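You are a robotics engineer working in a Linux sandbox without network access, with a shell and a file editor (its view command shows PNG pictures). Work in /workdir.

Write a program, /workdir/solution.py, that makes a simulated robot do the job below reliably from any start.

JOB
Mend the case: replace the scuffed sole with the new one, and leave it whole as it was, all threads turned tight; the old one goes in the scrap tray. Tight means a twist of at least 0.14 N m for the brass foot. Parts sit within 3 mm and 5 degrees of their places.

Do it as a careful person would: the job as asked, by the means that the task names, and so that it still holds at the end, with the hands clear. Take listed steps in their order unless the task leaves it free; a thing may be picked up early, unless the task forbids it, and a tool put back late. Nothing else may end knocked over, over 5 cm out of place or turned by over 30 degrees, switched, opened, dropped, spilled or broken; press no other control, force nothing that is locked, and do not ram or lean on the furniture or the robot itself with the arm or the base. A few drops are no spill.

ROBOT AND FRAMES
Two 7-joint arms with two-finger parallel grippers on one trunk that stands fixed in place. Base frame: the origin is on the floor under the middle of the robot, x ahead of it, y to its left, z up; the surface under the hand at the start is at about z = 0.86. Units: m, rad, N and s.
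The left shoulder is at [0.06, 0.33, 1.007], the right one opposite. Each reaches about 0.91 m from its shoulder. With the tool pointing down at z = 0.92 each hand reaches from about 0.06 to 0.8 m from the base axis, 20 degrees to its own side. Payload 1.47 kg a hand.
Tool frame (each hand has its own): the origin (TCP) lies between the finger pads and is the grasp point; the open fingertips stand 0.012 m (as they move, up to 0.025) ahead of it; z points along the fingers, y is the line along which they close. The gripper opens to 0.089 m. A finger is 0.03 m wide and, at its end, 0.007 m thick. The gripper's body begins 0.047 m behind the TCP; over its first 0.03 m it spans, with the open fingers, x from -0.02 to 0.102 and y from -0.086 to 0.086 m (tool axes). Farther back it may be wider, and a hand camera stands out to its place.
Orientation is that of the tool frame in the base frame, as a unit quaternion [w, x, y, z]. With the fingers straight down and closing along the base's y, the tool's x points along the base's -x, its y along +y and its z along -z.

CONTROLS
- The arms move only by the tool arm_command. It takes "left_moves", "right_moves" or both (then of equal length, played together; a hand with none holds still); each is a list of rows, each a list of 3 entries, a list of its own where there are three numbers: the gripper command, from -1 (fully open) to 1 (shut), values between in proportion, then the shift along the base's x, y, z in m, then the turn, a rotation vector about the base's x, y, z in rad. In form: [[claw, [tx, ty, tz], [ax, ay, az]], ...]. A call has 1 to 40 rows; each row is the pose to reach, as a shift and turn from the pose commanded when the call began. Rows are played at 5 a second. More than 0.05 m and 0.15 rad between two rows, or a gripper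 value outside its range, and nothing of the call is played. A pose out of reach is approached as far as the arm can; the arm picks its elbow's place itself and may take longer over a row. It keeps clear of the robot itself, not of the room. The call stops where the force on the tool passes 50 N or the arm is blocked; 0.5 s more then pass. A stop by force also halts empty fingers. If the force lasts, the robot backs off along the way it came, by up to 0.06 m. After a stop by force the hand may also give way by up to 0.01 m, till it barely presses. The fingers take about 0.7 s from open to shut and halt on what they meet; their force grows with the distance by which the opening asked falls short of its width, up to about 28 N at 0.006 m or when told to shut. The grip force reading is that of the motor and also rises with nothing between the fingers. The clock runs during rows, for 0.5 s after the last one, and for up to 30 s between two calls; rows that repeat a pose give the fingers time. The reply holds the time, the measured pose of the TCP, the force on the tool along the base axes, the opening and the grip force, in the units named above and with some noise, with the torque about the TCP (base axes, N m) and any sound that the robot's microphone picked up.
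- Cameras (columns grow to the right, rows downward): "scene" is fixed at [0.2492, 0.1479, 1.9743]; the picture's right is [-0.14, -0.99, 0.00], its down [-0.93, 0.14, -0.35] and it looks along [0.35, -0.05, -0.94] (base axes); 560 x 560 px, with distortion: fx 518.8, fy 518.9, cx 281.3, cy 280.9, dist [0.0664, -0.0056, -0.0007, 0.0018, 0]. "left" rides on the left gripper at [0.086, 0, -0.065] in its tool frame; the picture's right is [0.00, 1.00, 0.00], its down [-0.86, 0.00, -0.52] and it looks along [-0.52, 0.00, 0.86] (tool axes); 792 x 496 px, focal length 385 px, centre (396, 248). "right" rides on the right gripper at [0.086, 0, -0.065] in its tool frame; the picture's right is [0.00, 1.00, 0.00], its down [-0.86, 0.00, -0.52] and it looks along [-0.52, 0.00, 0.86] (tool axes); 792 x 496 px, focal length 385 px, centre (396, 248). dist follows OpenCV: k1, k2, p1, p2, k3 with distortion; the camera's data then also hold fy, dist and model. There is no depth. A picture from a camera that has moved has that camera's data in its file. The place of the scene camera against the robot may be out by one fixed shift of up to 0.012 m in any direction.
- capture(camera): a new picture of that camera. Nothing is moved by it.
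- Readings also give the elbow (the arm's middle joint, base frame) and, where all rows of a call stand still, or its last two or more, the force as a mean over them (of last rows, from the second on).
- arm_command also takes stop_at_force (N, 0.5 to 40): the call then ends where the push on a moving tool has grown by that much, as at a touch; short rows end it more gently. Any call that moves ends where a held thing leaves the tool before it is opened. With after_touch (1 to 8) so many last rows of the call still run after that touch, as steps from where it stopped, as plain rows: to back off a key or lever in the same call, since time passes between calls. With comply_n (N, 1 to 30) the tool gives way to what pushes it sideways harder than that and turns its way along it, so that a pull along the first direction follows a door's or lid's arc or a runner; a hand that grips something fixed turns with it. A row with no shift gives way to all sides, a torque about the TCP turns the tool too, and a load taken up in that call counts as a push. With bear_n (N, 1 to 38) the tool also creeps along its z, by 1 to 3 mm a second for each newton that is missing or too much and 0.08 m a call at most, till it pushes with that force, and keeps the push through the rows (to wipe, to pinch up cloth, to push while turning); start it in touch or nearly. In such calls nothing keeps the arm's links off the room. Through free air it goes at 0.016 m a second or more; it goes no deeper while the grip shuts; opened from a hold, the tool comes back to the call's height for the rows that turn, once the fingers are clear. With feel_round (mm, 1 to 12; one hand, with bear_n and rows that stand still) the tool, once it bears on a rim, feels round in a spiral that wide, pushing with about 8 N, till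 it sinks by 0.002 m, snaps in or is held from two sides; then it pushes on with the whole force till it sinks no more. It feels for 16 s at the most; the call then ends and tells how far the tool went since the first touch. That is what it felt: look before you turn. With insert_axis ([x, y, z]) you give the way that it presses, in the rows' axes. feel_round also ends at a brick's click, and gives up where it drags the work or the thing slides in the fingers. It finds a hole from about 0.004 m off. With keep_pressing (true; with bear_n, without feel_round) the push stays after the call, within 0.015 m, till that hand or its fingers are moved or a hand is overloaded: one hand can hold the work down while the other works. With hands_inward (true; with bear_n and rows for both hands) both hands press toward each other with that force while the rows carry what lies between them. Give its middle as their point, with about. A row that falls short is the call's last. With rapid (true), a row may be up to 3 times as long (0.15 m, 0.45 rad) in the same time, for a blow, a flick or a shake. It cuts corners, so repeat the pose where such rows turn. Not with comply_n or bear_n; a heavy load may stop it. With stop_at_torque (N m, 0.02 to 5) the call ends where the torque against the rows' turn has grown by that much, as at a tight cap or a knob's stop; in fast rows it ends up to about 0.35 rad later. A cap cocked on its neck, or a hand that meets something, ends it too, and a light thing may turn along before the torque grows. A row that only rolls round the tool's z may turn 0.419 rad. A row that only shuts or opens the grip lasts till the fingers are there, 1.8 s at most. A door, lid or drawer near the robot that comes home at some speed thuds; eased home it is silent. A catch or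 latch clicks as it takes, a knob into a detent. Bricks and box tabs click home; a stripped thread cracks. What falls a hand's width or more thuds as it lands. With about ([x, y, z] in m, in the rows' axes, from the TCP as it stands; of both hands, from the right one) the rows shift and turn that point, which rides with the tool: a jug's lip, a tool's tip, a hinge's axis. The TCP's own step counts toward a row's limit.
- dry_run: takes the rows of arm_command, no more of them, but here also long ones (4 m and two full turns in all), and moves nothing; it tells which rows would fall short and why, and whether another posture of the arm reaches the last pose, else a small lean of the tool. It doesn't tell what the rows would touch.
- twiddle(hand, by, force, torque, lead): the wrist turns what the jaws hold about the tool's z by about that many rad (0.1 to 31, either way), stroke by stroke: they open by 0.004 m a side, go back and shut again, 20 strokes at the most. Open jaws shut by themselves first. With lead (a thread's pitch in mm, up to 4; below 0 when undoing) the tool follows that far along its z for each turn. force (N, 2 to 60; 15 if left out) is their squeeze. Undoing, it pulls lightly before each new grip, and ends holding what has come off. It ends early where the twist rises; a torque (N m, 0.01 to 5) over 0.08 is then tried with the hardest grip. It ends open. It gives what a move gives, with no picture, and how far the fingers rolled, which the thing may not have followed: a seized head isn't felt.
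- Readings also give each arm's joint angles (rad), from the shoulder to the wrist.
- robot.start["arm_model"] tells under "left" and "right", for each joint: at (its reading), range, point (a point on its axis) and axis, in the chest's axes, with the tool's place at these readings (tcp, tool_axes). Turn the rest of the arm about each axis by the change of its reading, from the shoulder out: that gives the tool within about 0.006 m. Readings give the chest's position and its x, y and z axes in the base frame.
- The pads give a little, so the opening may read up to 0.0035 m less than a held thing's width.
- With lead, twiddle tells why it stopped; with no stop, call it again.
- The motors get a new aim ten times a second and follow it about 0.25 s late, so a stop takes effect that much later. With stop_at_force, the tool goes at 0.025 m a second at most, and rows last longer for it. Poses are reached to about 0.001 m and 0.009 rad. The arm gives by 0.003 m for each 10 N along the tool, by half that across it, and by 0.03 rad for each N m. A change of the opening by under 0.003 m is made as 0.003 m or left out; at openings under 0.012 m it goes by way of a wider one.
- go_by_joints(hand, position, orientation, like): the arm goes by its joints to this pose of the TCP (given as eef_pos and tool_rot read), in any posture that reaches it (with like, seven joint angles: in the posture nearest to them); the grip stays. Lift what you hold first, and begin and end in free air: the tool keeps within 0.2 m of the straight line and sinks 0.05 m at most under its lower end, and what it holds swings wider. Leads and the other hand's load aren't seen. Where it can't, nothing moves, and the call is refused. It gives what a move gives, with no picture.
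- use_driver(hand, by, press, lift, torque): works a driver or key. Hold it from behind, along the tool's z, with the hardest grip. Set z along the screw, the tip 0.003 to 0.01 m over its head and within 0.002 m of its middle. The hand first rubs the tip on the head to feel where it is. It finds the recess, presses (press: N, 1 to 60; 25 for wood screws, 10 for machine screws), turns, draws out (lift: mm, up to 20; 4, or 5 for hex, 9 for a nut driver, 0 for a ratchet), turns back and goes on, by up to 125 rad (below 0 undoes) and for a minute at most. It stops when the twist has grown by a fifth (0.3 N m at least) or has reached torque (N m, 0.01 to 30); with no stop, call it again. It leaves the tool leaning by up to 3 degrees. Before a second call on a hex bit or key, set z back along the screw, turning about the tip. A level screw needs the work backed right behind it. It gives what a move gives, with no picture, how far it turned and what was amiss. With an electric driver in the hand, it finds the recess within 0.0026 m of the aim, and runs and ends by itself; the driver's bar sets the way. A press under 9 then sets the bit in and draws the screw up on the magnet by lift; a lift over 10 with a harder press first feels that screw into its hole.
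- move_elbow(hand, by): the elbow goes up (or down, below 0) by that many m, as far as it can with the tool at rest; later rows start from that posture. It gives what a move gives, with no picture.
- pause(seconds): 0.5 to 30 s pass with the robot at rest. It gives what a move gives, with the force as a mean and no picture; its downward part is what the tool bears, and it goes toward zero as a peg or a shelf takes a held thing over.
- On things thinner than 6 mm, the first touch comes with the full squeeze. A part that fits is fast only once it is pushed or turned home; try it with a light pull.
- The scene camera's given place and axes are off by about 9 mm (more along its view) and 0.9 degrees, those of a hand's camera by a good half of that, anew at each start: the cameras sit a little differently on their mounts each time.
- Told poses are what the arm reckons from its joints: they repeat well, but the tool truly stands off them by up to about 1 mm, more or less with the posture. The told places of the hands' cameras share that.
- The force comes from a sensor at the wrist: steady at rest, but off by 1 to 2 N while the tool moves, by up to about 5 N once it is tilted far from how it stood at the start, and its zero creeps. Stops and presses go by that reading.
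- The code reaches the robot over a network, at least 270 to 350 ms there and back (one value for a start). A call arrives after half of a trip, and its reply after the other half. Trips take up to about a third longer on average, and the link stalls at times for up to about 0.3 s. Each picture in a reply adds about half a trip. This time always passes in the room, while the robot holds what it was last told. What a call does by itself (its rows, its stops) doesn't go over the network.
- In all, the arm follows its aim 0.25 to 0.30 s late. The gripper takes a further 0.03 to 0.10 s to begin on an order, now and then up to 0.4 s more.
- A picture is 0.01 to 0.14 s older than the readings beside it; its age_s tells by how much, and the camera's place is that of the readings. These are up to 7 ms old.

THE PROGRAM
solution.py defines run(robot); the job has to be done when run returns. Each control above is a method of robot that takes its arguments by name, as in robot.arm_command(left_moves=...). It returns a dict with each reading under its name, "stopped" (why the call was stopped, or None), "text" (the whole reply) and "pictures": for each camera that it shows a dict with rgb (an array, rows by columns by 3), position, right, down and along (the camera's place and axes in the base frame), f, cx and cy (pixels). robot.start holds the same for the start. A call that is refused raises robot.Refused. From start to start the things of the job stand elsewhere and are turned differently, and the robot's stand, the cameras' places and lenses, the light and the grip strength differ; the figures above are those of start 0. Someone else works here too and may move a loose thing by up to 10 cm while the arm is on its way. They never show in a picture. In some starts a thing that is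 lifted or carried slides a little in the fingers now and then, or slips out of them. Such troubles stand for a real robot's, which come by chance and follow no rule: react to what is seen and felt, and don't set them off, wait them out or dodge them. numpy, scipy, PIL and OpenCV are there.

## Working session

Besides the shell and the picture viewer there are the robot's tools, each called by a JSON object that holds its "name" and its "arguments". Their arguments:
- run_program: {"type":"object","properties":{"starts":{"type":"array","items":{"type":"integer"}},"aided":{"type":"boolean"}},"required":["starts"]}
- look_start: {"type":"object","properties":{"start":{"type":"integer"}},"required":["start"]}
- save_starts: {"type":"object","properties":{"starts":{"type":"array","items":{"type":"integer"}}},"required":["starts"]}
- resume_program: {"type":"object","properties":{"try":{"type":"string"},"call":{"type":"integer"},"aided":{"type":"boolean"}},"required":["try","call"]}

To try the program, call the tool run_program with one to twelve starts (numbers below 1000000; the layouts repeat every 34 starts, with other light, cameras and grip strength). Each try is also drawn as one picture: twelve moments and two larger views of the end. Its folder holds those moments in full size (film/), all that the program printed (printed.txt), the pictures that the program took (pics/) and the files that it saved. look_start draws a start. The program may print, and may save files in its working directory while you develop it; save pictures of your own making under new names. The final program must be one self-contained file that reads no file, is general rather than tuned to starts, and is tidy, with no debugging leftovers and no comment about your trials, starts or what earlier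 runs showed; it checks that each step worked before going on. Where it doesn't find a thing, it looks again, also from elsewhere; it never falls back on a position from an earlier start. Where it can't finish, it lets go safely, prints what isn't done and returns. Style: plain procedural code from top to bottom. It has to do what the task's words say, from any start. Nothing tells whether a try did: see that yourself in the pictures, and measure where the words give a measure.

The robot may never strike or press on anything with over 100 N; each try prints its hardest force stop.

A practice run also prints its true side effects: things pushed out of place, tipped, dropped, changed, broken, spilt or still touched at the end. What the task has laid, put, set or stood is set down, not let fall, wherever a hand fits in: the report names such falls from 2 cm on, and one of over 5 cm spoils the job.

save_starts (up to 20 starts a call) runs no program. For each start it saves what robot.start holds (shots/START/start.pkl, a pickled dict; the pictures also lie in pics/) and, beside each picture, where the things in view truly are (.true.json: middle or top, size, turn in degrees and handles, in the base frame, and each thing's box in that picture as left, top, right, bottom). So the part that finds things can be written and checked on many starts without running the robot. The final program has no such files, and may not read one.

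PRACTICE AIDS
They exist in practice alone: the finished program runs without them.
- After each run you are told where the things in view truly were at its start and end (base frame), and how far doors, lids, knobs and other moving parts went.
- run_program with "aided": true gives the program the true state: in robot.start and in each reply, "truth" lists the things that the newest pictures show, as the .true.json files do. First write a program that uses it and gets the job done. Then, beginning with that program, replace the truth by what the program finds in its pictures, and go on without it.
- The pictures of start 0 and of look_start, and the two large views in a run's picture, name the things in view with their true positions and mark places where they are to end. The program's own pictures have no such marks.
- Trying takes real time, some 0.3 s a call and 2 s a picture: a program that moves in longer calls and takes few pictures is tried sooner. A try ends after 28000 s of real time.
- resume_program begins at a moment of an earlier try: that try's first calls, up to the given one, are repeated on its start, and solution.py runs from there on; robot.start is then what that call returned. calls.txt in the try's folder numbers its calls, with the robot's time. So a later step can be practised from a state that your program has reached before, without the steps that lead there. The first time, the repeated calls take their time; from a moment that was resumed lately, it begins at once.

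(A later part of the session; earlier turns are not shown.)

```bash
cd /workdir && ls && wc -l src/*.py && cat src/a_head.py src/b_see.py
```

```text
all.txt
base.py
build.sh
cal.py
crop.py
data.py
e1.py
ev.sh
kin.py
lint.py
pics
runs
sec.sh
shots
show.sh
solution.py
src
src_010
start0
t2.py
t3.py
t4.py
t5.py
t6.py
t7.py
t8.py
tplan.py
tres.py
tsee.py
tsurv.py
vis.py
   77 src/a_head.py
  371 src/b_see.py
  178 src/c_move.py
  866 src/d_job.py
   46 src/dbg.py
   32 src/x1.py
   33 src/x2.py
   44 src/x_collect.py
 1647 total
"""Replace the scuffed sole of the case: feet off, rim off, soles swapped, rim on, feet tight."""
from contextlib import suppress

import cv2
import numpy as np
from scipy.optimize import least_squares
from scipy.spatial.transform import Rotation

# Sizes of the parts, in metres.
TABLE = 0.86
CASE_TOP = TABLE + 0.100
SOLE_TOP = CASE_TOP + 0.005
RIM_TOP = SOLE_TOP + 0.007
STUD_TOP = CASE_TOP + 0.020
BOARD_TOP = TABLE + 0.008
TRAY_FLOOR = TABLE + 0.003
HALF = np.array([0.103, 0.0605])
WINDOW = np.array([0.0879, 0.038])
CASE_HALF = np.array([0.112, 0.07])
TRAY_HALF = np.array([0.135, 0.095])
STUDS = np.array([[0.082, 0.0475, 0], [-0.082, -0.0475, 0], [-0.082, 0.0475, 0], [0.082, -0.0475, 0]])
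BAR = 0.0492
GRIP_WIDTH = 0.022
PITCH = 0.001

UP = np.array([0.0, 0.0, 1.0])
DOWN = np.diag([1.0, -1.0, -1.0])

state = {}


class Stuck(Exception):
    """A step that did not work out, however it was tried."""


def turn(vector):
    return Rotation.from_rotvec(vector).as_matrix()


def about_z(angle):
    return turn([0, 0, angle])


def wrap(angle, period=2 * np.pi):
    return (angle + period / 2) % period - period / 2


def heading(vector):
    return np.arctan2(vector[1], vector[0])


def at_height(point, z):
    return np.array([point[0], point[1], z])


def apart(a, b):
    return np.hypot(a[0] - b[0], a[1] - b[1])


def compose(outer, inner):
    return outer[0] + outer[1] @ inner[0], outer[1] @ inner[1]


def inverse(pose):
    return -pose[1].T @ pose[0], pose[1].T


def yaw_of(pose):
    return heading(pose[1][:, 0])


def level(pose, z, like=None):
    """The pose laid flat at a height; of its two ways round, the one nearer to another pose's."""
    yaw = yaw_of(pose) if like is None else yaw_of(like) + wrap(yaw_of(pose) - yaw_of(like), np.pi)
    return at_height(pose[0], z), about_z(yaw)


# ---------------------------------------------------------------- shapes
# A shape is a list of edge points, each with the cross-section of its edge, the way out of the
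# material, and whether the material is brighter (1) or darker (-1) than what is seen beyond it.

def outline(half, corner, section, at=(0, 0, 0), hole=False, shade=0, step=0.004):
    """A rounded rectangle or circle; section holds (inset, height) pairs, the top edge first."""
    points, normals = [], []
    for quarter, signs in enumerate(([1, 1], [-1, 1], [-1, -1], [1, -1])):
        centre = np.multiply(signs, np.subtract(half, corner))
        count = 0 if corner < 0.002 else max(4, int(corner * 1.6 / step))
        for angle in (quarter + (np.arange(count) + 0.5) / max(count, 1)) * np.pi / 2:
            normals.append([np.cos(angle), np.sin(angle)])
            points.append(centre + corner * np.array(normals[-1]))
        normal = np.array([-np.sin(quarter * np.pi / 2), np.cos(quarter * np.pi / 2)])
        along = np.array([-normal[1], normal[0]])
        length = -2 * centre @ along
        count = int(length / step + 1e-6)
        for s in (np.arange(count) + 0.5) / max(count, 1):
            normals.append(normal)
            points.append(centre + corner * normal + s * length * along)
    points = np.pad(points, ((0, 0), (0, 1))) + at
    out = np.pad(normals, ((0, 0), (0, 1))) * (-1 if hole else 1)
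    section = np.array((section * 8)[:8])
    cut = points[:, None] - out[:, None] * section[:, :1] + UP * section[:, 1:]
    return {"cut": cut, "out": out, "shade": np.full(len(out), shade)}


def joined(*shapes):
    return {key: np.concatenate([shape[key] for shape in shapes]) for key in shapes[0]}


def circles(radius, section, **options):
    return joined(*[outline((radius, radius), radius, section, at=stud, **options) for stud in STUDS])


def eased(height, inset):
    return [(inset, height), (inset / 4, height - 0.0005), (0, height - 0.001), (0, 0.001), (inset / 2, 0)]


PANEL = outline((0.0951, 0.0526), 0, [(0, 0)], shade=1)
RIM_EDGES = joined(outline(HALF, 0.012, eased(0.007, 0.0008), shade=-1),
                   outline(WINDOW, 0.004, eased(0.007, 0.0003), hole=True, shade=-1))
RIM = joined(RIM_EDGES, circles(0.0036, [(0, 0.007)], hole=True))
SOLE_EDGES = outline(HALF, 0.012, eased(0.005, 0.0008))
SOLE = joined(SOLE_EDGES, circles(0.0036, [(0, 0.005)], hole=True))
TRAY = outline((0.1335, 0.0935), 0.012, [(0.001, 0.03), (0, 0.028), (0.004, 0)], shade=-1, step=0.008)
FOOT = outline((0.011, 0.011), 0.011, [(0.003, 0.0148), (0.001, 0.013), (0, 0.0105), (0, 0.001), (0.0005, 0)], step=0.0015)


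def stud_end():
    """What shows of a stud above the rim to a camera on its +x side."""
    rings = [outline((0.003, 0.003), 0.003, section, shade=1, step=0.0006) for section in
             [[(0.0006, 0.02), (0, 0.0194)]] + [[(0, z)] for z in np.linspace(0.0145, 0.0185, 6)]]
    keep = [rings[0]["out"][:, 0] < 0] + [abs(ring["out"][:, 0]) < 0.12 for ring in rings[1:]]
    return joined(*[{key: values[kept] for key, values in ring.items()} for ring, kept in zip(rings, keep)])


STUD = stud_end()

# How far a fitted pose may be off, in place (m) and turn (rad).
LEVEL = (0.01, 0.01, 1e-5, 1e-4, 1e-4, 0.1)
LOOSE = (0.01, 0.01, 0.004, 0.02, 0.02, 0.1)
IN_HAND = (0.004, 0.004, 0.003, 0.06, 0.06, 0.1)


# ---------------------------------------------------------------- pictures

def make_view(picture, correction, tool, gap):
    """A picture with its corrected camera and a mask of what the hand does not hide."""
    axes = np.array([picture["right"], picture["down"], picture["along"]]).T
    view = {"rgb": cv2.GaussianBlur(np.asarray(picture["rgb"], np.float32), (0, 0), 0.7),
            "told": (np.array(picture["position"]), axes), "f": picture["f"],
            "centre": np.array([picture["cx"], picture["cy"]]), "tool": tool}
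    view = corrected(view, correction)
    tip = 0.027 - 1.8 * gap ** 2
    clear = np.ones(view["rgb"].shape[:2], np.uint8)
    for side in (-1, 1):
        for outer, end in ((0.010, tip), (0.016, tip - 0.024), (0.028, tip - 0.04)):
            blank(clear, view, box(tool, (-0.017, 0.017), side * (gap / 2 + np.array([-0.002, outer])), (end, -0.045)))
    view["clear"] = clear
    return view


def corrected(view, correction):
    position, axes = view["told"]
    return dict(view, eye=position + axes @ correction[:3], axes=axes @ turn(correction[3:]))


def blank(mask, view, corners):
    hull = cv2.convexHull(np.clip(project(view, corners), -5000, 5000).astype(np.int32))
    cv2.fillConvexPoly(mask, hull, 0)


def project(view, points):
    local = (points - view["eye"]) @ view["axes"]
    return view["centre"] + view["f"] * local[..., :2] / np.maximum(local[..., 2:], 1e-3)


def on_plane(view, pixels, z):
    rays = np.c_[(pixels - view["centre"]) / view["f"], np.ones(len(pixels))] @ view["axes"].T
    return view["eye"] + rays * (z - view["eye"][2]) / rays[:, 2:]


def sample(image, pixels):
    pixels = np.clip(pixels, -9999, 9999).astype(np.float32)
    if pixels.ndim == 2:
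        return sample(image, pixels[None])[0]
    return cv2.remap(image, pixels[..., 0], pixels[..., 1], cv2.INTER_LINEAR)


def plane_grid(centre, half, step, yaw=0.0):
    """Points of a level plane; columns run along its x and rows along its y."""
    x, y = (step * np.arange(-round(h / step), round(h / step) + 1) for h in half)
    return np.stack([*np.meshgrid(x, y), np.zeros((len(y), len(x)))], -1) @ about_z(yaw).T + centre


CELL = 0.005
MAP = plane_grid(np.array([0.5, 0.1, TABLE]), (0.4, 0.7), CELL)


def from_above(view, grid):
    pixels = project(view, grid)
    return sample(view["rgb"], pixels), sample(view["clear"].astype(np.float32), pixels) > 0.99


def colour_at(view, points):
    """The median colour at these points, or None where too few of them are in sight."""
    colours, seen = from_above(view, points[None])
    return np.median(colours[seen], axis=0) + 1 if seen.mean() > 0.25 else None


# ---------------------------------------------------------------- finding shapes

def guesses(view, shape, centre, reach, yaws, step, count=4):
    """The likeliest level poses of a shape round a point, by the directions of the picture's edges."""
    top = shape["cut"][:, 0]
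    size = int(np.linalg.norm(top[:, :2], axis=1).max() / step) + 2
    span = reach + size * step
    grid = plane_grid(centre + UP * top[0, 2], (span, span), step)
    image, seen = from_above(view, grid)
    image = cv2.GaussianBlur(np.log(image + 12), (0, 0), 0.8)
    image = image - 0.6 * image.mean(-1, keepdims=True)
    slope = cv2.Sobel(image, -1, 1, 0, scale=0.125) + 1j * cv2.Sobel(image, -1, 0, 1, scale=0.125)
    field = (slope ** 2).sum(-1) * cv2.erode(seen.astype(np.uint8), np.ones((7, 7)))
    field = field / (abs(field) + 0.025 ** 2)
    field = cv2.GaussianBlur(np.dstack([field.real, field.imag]).astype(np.float32), (0, 0), 1.0)
    scores = []
    for yaw in yaws:
        cells = np.round((top @ about_z(yaw).T)[:, :2] / step).astype(int) + size
        angles = 2 * (heading(shape["out"].T) + yaw)
        pattern = np.zeros((2 * size + 1, 2 * size + 1, 2), np.float32)
        np.add.at(pattern, (cells[:, 1], cells[:, 0]), np.c_[np.cos(angles), np.sin(angles)])
        scores.append(cv2.matchTemplate(field, pattern, cv2.TM_CCORR))
    best, which = np.max(scores, 0), np.argmax(scores, 0)
    poses = []
    for _ in range(count):
        row, column = np.unravel_index(best.argmax(), best.shape)
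        poses.append((at_height(grid[row + size, column + size], centre[2]), about_z(yaws[which[row, column]])))
        cv2.circle(best, (int(column), int(row)), 4, -1e9, -1)
    return poses


def edges_near(view, shape, pose, reach):
    """For each edge point in sight: its place, the picture's normal there, and the offset to the edge."""
    cut = pose[0] + shape["cut"] @ pose[1].T
    out = shape["out"] @ pose[1].T
    pixels = project(view, cut)
    along = project(view, cut[:, 0] + 1e-4 * np.cross(pose[1][:, 2], out)) - pixels[:, 0]
    along /= np.linalg.norm(along, axis=1, keepdims=True) + 1e-12
    normal = along[:, ::-1] * [1, -1]
    normal *= np.sign(((project(view, cut[:, 0] + 1e-4 * out) - pixels[:, 0]) * normal).sum(1))[:, None]
    index = np.arange(len(cut))
    outermost = (pixels * normal[:, None]).sum(-1).argmax(1)
    points, pixels = cut[index, outermost], pixels[index, outermost]
    offsets = np.arange(-reach - 2, reach + 2.1, 0.5)
    lines = pixels[:, None] + offsets[:, None] * normal[:, None]
    seen = sample(view["clear"].astype(np.float32), lines) > 0.99
    colours = sum(sample(view["rgb"], lines + s * along[:, None]) for s in (-1.5, 0, 1.5)) / 3
    change = colours[:, 4:] - colours[:, :-4]
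    level = (colours[:, 4:] + colours[:, :-4]).mean(-1) / 2 + 25
    strength = np.linalg.norm(change, axis=-1) * (seen[:, 4:] & seen[:, :-4])
    strength *= change.mean(-1) * shape["shade"][:, None] <= 0
    offsets = offsets[2:-2]
    peak = (strength[:, 1:-1] >= strength[:, 2:]) & (strength[:, 1:-1] > strength[:, :-2])
    merit = peak * (np.sqrt(strength / level) * np.exp(-0.5 * (offsets / reach) ** 2))[:, 1:-1]
    k = merit.argmax(1) + 1
    before, here, after = (strength[index, k + d] for d in (-1, 0, 1))
    offset = offsets[k] + 0.25 * (before - after) / np.minimum(before + after - 2 * here, -1e-6)
    in_sight = seen[:, len(offsets) // 2 - 2:len(offsets) // 2 + 7].all(1)
    found = in_sight & (merit.max(1) > 0) & (here / level[index, k] > 0.06)
    return points, normal, offset, found, in_sight


def fit(view, shape, pose, slack=LEVEL, reaches=(10, 6, 4, 3, 2, 2)):
    """Snap a pose to the picture's edges; slack tells how far it may be off in place and turn.

    Returns the pose, the share of the edge points in sight that lie on an edge, and the share in sight."""
    place, axes = pose
    moved = np.zeros(6)
    for reach in reaches:
        points, normal, offset, found, _ = edges_near(view, shape, (place, axes), reach)
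        rate = np.stack([((project(view, points + 1e-5 * e) - project(view, points)) * normal).sum(1) / 1e-5
                         for e in np.eye(3)], 1)
        rate = np.c_[rate, np.cross(points - place, rate)][found]
        step = np.zeros(6)
        for scale in (0.5, 0.3, 0.2, 0.15):
            weight = 0.25 / (1 + ((offset[found] - rate @ step) / max(0.5, scale * reach)) ** 2) ** 1.5
            prior = 1 / np.square(slack)
            step = np.linalg.solve(rate.T @ (rate * weight[:, None]) + np.diag(prior),
                                   rate.T @ (weight * offset[found]) - prior * moved)
        moved += step
        place, axes = place + step[:3], turn(step[3:]) @ axes
    _, _, offset, found, in_sight = edges_near(view, shape, (place, axes), 3)
    return (place, axes), (found & (abs(offset) < 1.3)).sum() / max(in_sight.sum(), 1), in_sight.mean()


def locate(view, shape, centre, reach, accept=None, yaws=np.radians(np.arange(0, 180, 3))):
    """The pose of a shape that lies about level near a point and its score, or (None, 0)."""
    best = None, 0
    for guess in guesses(view, shape, centre, reach, yaws, 0.002 if reach < 0.2 else 0.003):
        pose, on_edge, in_sight = fit(view, shape, guess, LOOSE, (14, 10, 8, 6, 4, 3, 2, 2))
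        if on_edge > 0.55 and in_sight > 0.45 and on_edge * in_sight > best[1] and (not accept or accept(view, pose)):
            best = pose, on_edge * in_sight
    return best


def stud_near(view, place):
    """Where the stud that should stand at this place on the case truly is, as far as the picture tells."""
    axes = about_z(heading(view["eye"] - place))
    fits = [fit(view, STUD, (place + [x, y, 0], axes), (0.001, 0.001, 1e-5, 1e-4, 1e-4, 1e-4), (5, 4, 3, 2, 2))
            for x in (0, -0.0014, 0.0014) for y in (0, -0.0014, 0.0014)]
    (found, _), on_edge, in_sight = max(fits, key=lambda result: result[1] * result[2])
    note("stud", np.round((found - place)[:2] * 1000, 2), round(on_edge, 2), round(in_sight, 2))
    return found if on_edge * in_sight > 0.55 else place


def table_colour(view):
    """The colour of the bare table in this picture."""
    image, seen = from_above(view, plane_grid(np.array([0.55, 0.1, TABLE]), (0.25, 0.55), 0.005))
    colours = image[seen] + 1
    woody = (colours[:, 0] > 1.2 * colours[:, 2]) & (colours[:, 0] < 1.55 * colours[:, 1]) & (colours[:, 1] > 60)
    return np.median(colours[woody], axis=0) if woody.sum() > 30 else None


def patch(pose, xs, ys, z):
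    return pose[0] + np.array([[x, y, z] for x in xs for y in ys]) @ pose[1].T


def is_rim(view, pose):
    bars = colour_at(view, patch(pose, np.linspace(-0.06, 0.06, 9), (-BAR, BAR), 0.007))
    window = colour_at(view, patch(pose, np.linspace(-0.07, 0.07, 9), (-0.02, 0, 0.02), 0))
    return bars is not None and window is not None and bars[0] < 0.75 * window[0] and bars[0] < 1.5 * bars[2]


def is_sole(view, pose):
    border = colour_at(view, patch(pose, np.linspace(-0.06, 0.06, 9), (-BAR, BAR), 0.005))
    return border is not None and border[0] > 1.3 * border[2] and border[0] < 1.9 * border[1]


def is_loose_sole(view, pose):
    """A sole whose holes show dark."""
    around = np.linspace(-0.001, 0.001, 3)
    holes = [[colour_at(view, patch(pose, x + size * around, y + size * around, 0.005)) for size in (1, 7)]
             for x, y, _ in STUDS]
    dark = [hole.sum() < 0.85 * ring.sum() for hole, ring in holes if hole is not None and ring is not None]
    return is_sole(view, pose) and sum(dark) >= max(2, len(dark) - 1)


def is_tray(view, pose):
    wall = colour_at(view, patch(pose, np.linspace(-0.1, 0.1, 9), (-0.085, 0.085), 0.02))
    return wall is not None and wall[0] > 1.6 * wall[1]


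def hiding(view, pieces):
    """The view without what lies behind these convex pieces."""
    clear = view["clear"].copy()
    for piece in pieces:
        blank(clear, view, piece)
    return dict(view, clear=clear)


def box(pose, xs, ys, zs):
    return np.concatenate([patch(pose, xs, ys, z) for z in zs])


def brass_spots(view, wood, centre, half, yaw=0.0):
    """Where brass things of a foot's size are on a level plane, the clearest first."""
    grid = plane_grid(centre, half, 0.001, yaw)
    image, seen = from_above(view, grid)
    ratio = (image + 4) / wood
    brass = seen & (ratio[..., 2] < 0.66 * ratio[..., 1]) & (ratio[..., 1] > 0.68 * ratio[..., 0])
    discs = [cv2.getStructuringElement(cv2.MORPH_ELLIPSE, (size, size)) for size in (2, 13, 21)]
    brass = cv2.morphologyEx(brass.astype(np.uint8), cv2.MORPH_OPEN, discs[0])
    glint = seen & (ratio[..., 1] > 1.15) & (cv2.morphologyEx(brass, cv2.MORPH_CLOSE, discs[1]) > 0)
    brass = (brass | glint).astype(np.float32)
    share = cv2.filter2D(brass, -1, discs[2] / discs[2].sum(), borderType=cv2.BORDER_CONSTANT)
    wider = cv2.boxFilter(brass, -1, (45, 45), borderType=cv2.BORDER_CONSTANT)
    share = cv2.GaussianBlur(share, (0, 0), 2) * (wider < 0.55)
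    spots = []
    while share.max() > 0.36 and len(spots) < 8:
        row, column = np.unravel_index(share.argmax(), share.shape)
        spots.append(grid[row, column])
        cv2.circle(share, (int(column), int(row)), 20, 0, -1)
    return spots


def bore_shows(view, place):
    """Whether the foot that stands at this place has its threaded hole on top."""
    bore = outline((0.003, 0.003), 0.003, [(0, 0.016)], hole=True, shade=1, step=0.0008)
    fits = [fit(view, bore, (place + [x, y, 0], np.eye(3)), (0.001, 0.001, 1e-5, 1e-4, 1e-4, 1e-4), (5, 4, 3, 2, 2))
            for x in (0, -0.0014, 0.0014) for y in (0, -0.0014, 0.0014)]
    note("bore", round(max(on_edge for _, on_edge, _ in fits), 2))
    return max(on_edge for _, on_edge, _ in fits) > 0.85


def bare_table(views):
    """Which points of the map most pictures show as bare table."""
    votes = np.zeros(MAP.shape[:2])
    for view in views:
        image, seen = from_above(view, MAP)
        wood = table_colour(view)
        if wood is not None:
            ratio = np.log((image + 1) / wood)
            alike = (abs(np.diff(ratio)) < [0.11, 0.19]).all(-1) & (abs(ratio.mean(-1) + 0.05) < 0.6)
            votes += seen * (alike * 2 - 1)
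    _, parts = cv2.connectedComponents(cv2.medianBlur((votes > 0).astype(np.uint8), 5), connectivity=4)
    return (parts == 1 + np.bincount(parts.ravel(), minlength=2)[1:].argmax()).astype(np.uint8)


def scuff_correction(views, pose):
    """How the camera sits on its mount, from where the views agree on the old sole's scuff marks."""
    step, size, top = 0.0004, 16, pose[0][2] + 0.005
    grid = plane_grid(at_height(pose[0], top), (0.115, 0.07), step, yaw_of(pose))
    local = abs((grid - pose[0]) @ pose[1])
    inside = ((local[..., 0] < 0.07) & (local[..., 0] > 0.021) & (local[..., 1] < 0.028)).astype(np.uint8)
    correction = np.zeros(6)
    for reach in (55, 8, 4):
        views = [corrected(view, correction) for view in views]
        images = [cv2.GaussianBlur(from_above(view, grid)[0].mean(-1), (0, 0), 0.8) for view in views]
        marks = cv2.goodFeaturesToTrack(images[0], 60, 0.02, 8, mask=inside, blockSize=9)
        sightings = []
        for mark, (x, y) in enumerate([] if marks is None else marks.reshape(-1, 2).astype(int)):
            template = images[0][y - size:y + size + 1, x - size:x + size + 1]
            for number, image in enumerate(images):
                wide = size + reach
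                match = cv2.matchTemplate(image[y - wide:y + wide + 1, x - wide:x + wide + 1], template,
                                          cv2.TM_CCOEFF_NORMED)
                row, column = np.unravel_index(match.argmax(), match.shape)
                if match[row, column] > 0.8 and 0 < min(row, column) and max(row, column) < 2 * reach:
                    shift = [index - reach + 0.5 * (a - c) / min(a + c - 2 * b, -1e-6) for index, (a, b, c) in
                             ((column, match[row, column - 1:column + 2]), (row, match[row - 1:row + 2, column]))]
                    point = grid[y, x] + step * pose[1][:, :2] @ shift
                    sightings.append((mark, number, *project(views[number], point)))
        if len(sightings) < 10 * len(views):
            return None
        sightings = np.array(sightings)
        mark, number = sightings[:, :2].astype(int).T

        def disagreement(trial):
            points = np.zeros((len(sightings), 3))
            for n, view in enumerate(views):
                points[number == n] = on_plane(corrected(view, trial), sightings[number == n, 2:], top)
            means = np.stack([np.bincount(mark, p) / np.maximum(np.bincount(mark), 1) for p in points.T], 1)
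            return np.r_[(points - means[mark])[:, :2].ravel() / 0.0003, trial[:3] / 0.005, trial[3:] / 0.01]

        result = least_squares(disagreement, correction, loss="cauchy", x_scale=0.001)
        correction = result.x
    agreed = np.bincount(number, abs(result.fun[:-6]).reshape(-1, 2).max(1) < 2, len(views))
    return correction if agreed.min() >= 5 else None
```

```bash
cd /workdir && cat src/c_move.py src/dbg.py src/x2.py build.sh
```

```text
# ---------------------------------------------------------------- moving
# A hand "faces" the way that its camera stands out; its roll is mid-range facing away from the shoulder.

SHOULDER = {"left": np.array([0.06, 0.33, 1.007]), "right": np.array([0.06, -0.33, 1.007])}
SIDE = {"left": 1, "right": -1}
WRIST_BACK = 0.286
WRIST_REACH = 0.70
OPEN = 0.089
SHUT = 0.0
TRAVEL = TABLE + 0.19


def call(name, **arguments):
    reply = getattr(state["robot"], name)(**arguments)
    if "left_eef_pos" in reply:
        state["reading"] = reply
    if "hand" in arguments:
        state["aim"][arguments["hand"]] = tool(arguments["hand"])
    return reply


def reading(hand, name):
    return np.array(state["reading"][f"{hand}_{name}"])


def tool(hand):
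    return reading(hand, "eef_pos"), Rotation.from_quat(np.roll(reading(hand, "tool_rot"), -1)).as_matrix()


def wrist_roll(hand):
    return reading(hand, "joint angles")[6] * SIDE[hand]


def outward(hand, place):
    return heading(place - SHOULDER[hand])


def facing_out(hand, place, facing):
    """Of a direction and its opposite, the one that points more away from the shoulder."""
    return outward(hand, place) + wrap(facing - outward(hand, place), np.pi)


def tool_axes(facing, lean=(0, 0, 0)):
    return turn(lean) @ about_z(facing) @ DOWN


def facing_and_lean(axes):
    sine = np.cross(-UP, axes[:, 2])
    lean = sine / np.sinc(np.arcsin(np.linalg.norm(sine)) / np.pi)
    return heading((turn(-lean) @ axes)[:, 0]), lean


def within_reach(hand, place, axes):
    """These axes, leant outward as far as the arm needs it to reach the place."""
    across = about_z(outward(hand, place))[:, 1]
    for lean in np.arange(0, 0.7, 0.02):
        leant = turn(-lean * across) @ axes
        if np.linalg.norm(place - WRIST_BACK * leant[:, 2] - SHOULDER[hand]) <= WRIST_REACH:
            break
    return leant


def play(hand, steps, gap=None, **options):
    """Play (shift, turn) rows with one hand, at this opening or at the last one."""
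    if gap is not None:
        state["gap"][hand] = gap
    claw = float(np.clip(1 - 2 * state["gap"][hand] / OPEN, -1, 1))
    rows = [[claw, [float(v) for v in shift], [float(v) for v in rotation]] for shift, rotation in steps]
    reply = call("arm_command", **{f"{hand}_moves": rows}, **options)
    # Rows count from the commanded pose, which the readings only scatter round.
    place, axes = state["aim"][hand][0] + steps[-1][0], turn(steps[-1][1]) @ state["aim"][hand][1]
    off, twist = tool(hand)[0] - place, Rotation.from_matrix(tool(hand)[1] @ axes.T).as_rotvec()
    share = 1 if reply["stopped"] or "bear_n" in options or np.linalg.norm(off) > 0.004 or np.linalg.norm(twist) > 0.04 else 0.2
    state["aim"][hand] = place + share * off, turn(share * twist) @ axes
    return reply


def move(hand, place, axes=None, gap=None, step=0.04, turn_step=0.13, **options):
    """Go straight to a pose, turning the way round that the wrist's roll allows."""
    here, here_axes = state["aim"][hand]
    facing, lean = facing_and_lean(here_axes)
    new_facing, new_lean = facing_and_lean(here_axes if axes is None else axes)
    swing = wrap(new_facing - facing)
    twist = wrist_roll(hand) + wrap(facing - outward(hand, here) - wrist_roll(hand))
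    twist += swing - wrap(outward(hand, place) - outward(hand, here))
    swing += wrap(twist) - twist
    count = int(max(np.linalg.norm(place - here) / step, (abs(swing) + np.linalg.norm(new_lean - lean)) / turn_step)) + 1
    steps = []
    for s in np.arange(1, min(count, 39) + 1) / count:
        between = tool_axes(facing + s * swing, lean + s * (new_lean - lean))
        steps.append((s * (place - here), Rotation.from_matrix(between @ here_axes.T).as_rotvec()))
    reply = play(hand, steps + steps[-1:], gap, **options)
    if count > 39 and not reply["stopped"]:
        return move(hand, place, axes, gap, step, turn_step, **options)
    return reply


def unwind(hand, limit):
    """Bring an arm whose joints have wound up back to its plain posture, well above the table."""
    joints = reading(hand, "joint angles")
    if max(abs(joints[2]), abs(joints[4])) < limit:
        return
    place, axes = tool(hand)
    place = at_height(place, max(place[2], TRAVEL + 0.045))
    axes = within_reach(hand, place, axes)
    move(hand, place, axes)
    twist = wrap(facing_and_lean(axes)[0] - outward(hand, place))
    with suppress(state["robot"].Refused):
        call("go_by_joints", hand=hand, position=place.tolist(),
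             orientation=np.roll(Rotation.from_matrix(axes).as_quat(), 1).tolist(),
             like=[-SIDE[hand] * float(outward(hand, place)), 0, 0, 1.5, 0, 1.5, SIDE[hand] * float(twist)])


def fly(hand, place, axes, gap=None):
    """Move through free air, leaning where the place is far; briskly with an empty hand."""
    loaded = holds(hand)
    pace = {} if loaded else {"step": 0.08, "turn_step": 0.33, "rapid": True}
    for _ in range(3):
        move(hand, place, within_reach(hand, place, axes), gap, **pace)
        if np.linalg.norm(tool(hand)[0] - place) < 0.008 or holds(hand) != loaded:
            return
        unwind(hand, 0.5)
    raise Stuck(f"the {hand} hand did not get to {np.round(place, 2)}")


def travel(hand, place, axes, gap=SHUT):
    """Go to a place over the top of everything on the table.

    With a load, stop where it is lost; tells whether it is still held."""
    here, here_axes = tool(hand)
    route = [(at_height(here, TRAVEL), here_axes)] * bool(here[2] < TRAVEL - 0.015)
    route += [(at_height(place, TRAVEL), axes)] * bool(place[2] < TRAVEL) + [(place, axes)]
    for leg, pose in enumerate(route):
        if gap == SHUT and not holds(hand):
            break
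        if leg:
            unwind(hand, 2.0 if gap == SHUT else 1.0)
        fly(hand, *pose, gap)
    return holds(hand)


def shift(hand, by, gap=None, step=0.02, **options):
    count = int(np.linalg.norm(by) / step) + 1
    return play(hand, [(by * min(row / count, 1), (0, 0, 0)) for row in range(1, count + 2)], gap, **options)


def set_gap(hand, gap):
    shift(hand, np.zeros(3), gap)


def lower(hand, z, force=4.0, beyond=0.008, way=-UP):
    """Go down till the tool touches, as it should at height z; returns how much higher that was."""
    start = tool(hand)[0][2]
    heights = [*np.arange(start, z + 0.005, -0.005)[1:], *np.arange(min(start, z + 0.005), z - beyond, -0.0015)[1:]]
    if heights:
        reply = play(hand, [(way / way[2] * (height - start), (0, 0, 0)) for height in heights[:40]], stop_at_force=force)
        if len(heights) > 40 and not reply["stopped"]:
            return lower(hand, z, force, beyond, way)
    return tool(hand)[0][2] - z


def roll(hand, angle, rise=0.0, gap=None, **options):
    """Roll the tool about its own axis, anticlockwise from above, starting gently."""
    axis = -state["aim"][hand][1][:, 2]
    done = np.cumsum(np.minimum(0.1 * np.arange(1, 41), 0.41))
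    shares = [*(done[done < abs(angle)] / abs(angle)), 1]
    return play(hand, [(axis * rise * share, axis * angle * share) for share in shares], gap, **options)


def holds(hand):
    return state["gap"][hand] == SHUT and 0.011 < reading(hand, "finger_gap") < 0.03


def look(hand):
    picture = call("capture", camera=hand)["pictures"][hand]
    return make_view(picture, state["correction"][hand], tool(hand), reading(hand, "finger_gap"))




# ---- practice only
import pickle as _pk, time as _tm
_log = open("log.txt", "w", buffering=1)
_n = [0]
def note(*a):
    print("    ", *a, file=_log)
_call = call
def call(name, **k):
    t = _tm.time()
    r = _call(name, **k)
    _n[0] += 1
    if "truth" in r: state["truth"] = r["truth"]
    if name != "capture" and "left_eef_pos" in r:
        h = k.get("hand") or ("left" if "left_moves" in k else "right" if "right_moves" in k else "left")
        p, R = tool(h); f, l = facing_and_lean(R)
        rows = k.get(h + "_moves")
        txt = "|".join(x for x in r["text"].split("\n") if x and not x.startswith(("left_", "right_", "chest", "clock", "stopped", "truth", "left joints", "right joints")))
        print("#%d t=%.1f %s %s %s%s -> p=%s f=%.2f l=%.2f F=%s T=%s gap=%.4f gf=%.0f j=%s %s %s" % (_n[0], r["clock"], h[0], name if not rows else "%dr" % len(rows),
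              "" if not rows else "[%.2f %s %s]" % (rows[-1][0], np.round(np.array(rows[-1][1]) * 1000, 1), ' '.join('%.1f' % x for x in np.degrees(rows[-1][2]))),
              {a[-6:]: b for a, b in k.items() if "moves" not in a and a not in ("hand", "rapid", "position", "orientation", "like")} or "", np.round(p * 1000, 1), np.degrees(f), np.degrees(np.linalg.norm(l)),
              r[h + "_ft_force"], r[h + "_torque"], r[h + "_finger_gap"], r[h + "_grasp_force"], ",".join("%.1f" % x for x in r[h + "_joint angles"]), r["stopped"] or "", txt[:300]), file=_log)
    return r
_look = look
def look(hand):
    import sys
    v = _look(hand)
    who = "<".join(sys._getframe(i).f_code.co_name for i in (1, 2, 3))
    _pk.dump({"hand": hand, "tool": v["tool"], "gap": float(reading(hand, "finger_gap")), "fix": state["correction"][hand], "wood": state.get("wood"), "case": state.get("case"), "grip": state.get("grip"), "who": who,
              "truth": state.get("truth"), "state": {a: b for a, b in state.items() if a not in ("robot", "reading", "truth", "bare")}}, open("v%03d.pk" % _n[0], "wb"))
    if "bare" in state and "bare saved" not in globals(): globals()["bare saved"] = _pk.dump(state["bare"], open("bare.pk", "wb"))
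    print("#%d look %s %s" % (_n[0], hand, who), file=_log)
    return v

def _wrap(name):
    f = globals()[name]
    def g(*a, **k):
        print(">>", name, file=_log)
        r = f(*a, **k)
        if state.get("truth") is not None:
            print("<<", name, r if isinstance(r, (bool, np.bool_)) else "", "; ".join("%s %s %s/%s" % (x["name"].split()[-1] if "sole" not in x["name"] else x["name"][:3], " ".join("%d" % round(1000 * v) for v in x["centre"]), int(x["yaw"]), x.get("tilt")) for x in state["truth"] if "centre" in x and not x["name"].startswith("repair")), file=_log)
        return r
    globals()[name] = g
for _f in "slide_case unscrew park_foot pick_rim pick_sole put_down fit_over_studs pick_foot start_foot tighten calibrate fetch_foot tip_foot".split():
    if _f in globals(): _wrap(_f)


def _true_feet():
    return [(np.round(np.array(x["centre"]) * 1000).astype(int).tolist(), x.get("tilt")) for x in state["truth"] if x["name"] == "brass foot"]


_run = run
_take = take_foot_off
def take_foot_off(number):
    _take(number)
    if number < 1:
        return
    rng = np.random.default_rng(int(state["case"][0][0] * 1e6))
    pick_foot()
    for trial in range(7):
        home = at_height(foot_spot(0.02), TRAVEL)
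        goal = stud(rng.integers(4), TRAVEL)
        s = rng.uniform(0.25, 1.0)
        travel("left", home, tool_axes(outward("left", home) + rng.uniform(-1.5, 1.5)))
        if holds("left"):
            way = s * (goal - home); count = int(np.linalg.norm(way) / 0.035) + 1
            rows = [[1.0 if k < count - 1 else 0.2, [float(v) for v in way * k / count], [0, 0, 0]] for k in range(1, count + 1)]
            call("arm_command", left_moves=rows); state["gap"]["left"] = 0.036; state["aim"]["left"] = tool("left")
        set_foot_down(tool("left"))
        t0 = state["reading"]["clock"]
        note("DROP", trial, np.round(state["feet"][0] * 1000), round(s, 2))
        pick_foot()
        note("GOT", trial, round(state["reading"]["clock"] - t0), _true_feet())
        print("got", trial, round(state["reading"]["clock"] - t0), end="; ")
        if state["reading"]["clock"] > 1100:
            break
    park_foot()
    raise Stuck("test over")
cd /workdir && cat src/a_head.py src/b_see.py src/c_move.py src/d_job.py src/dbg.py $@ > solution.py && python -c "import solution" && rm -f log.txt
```

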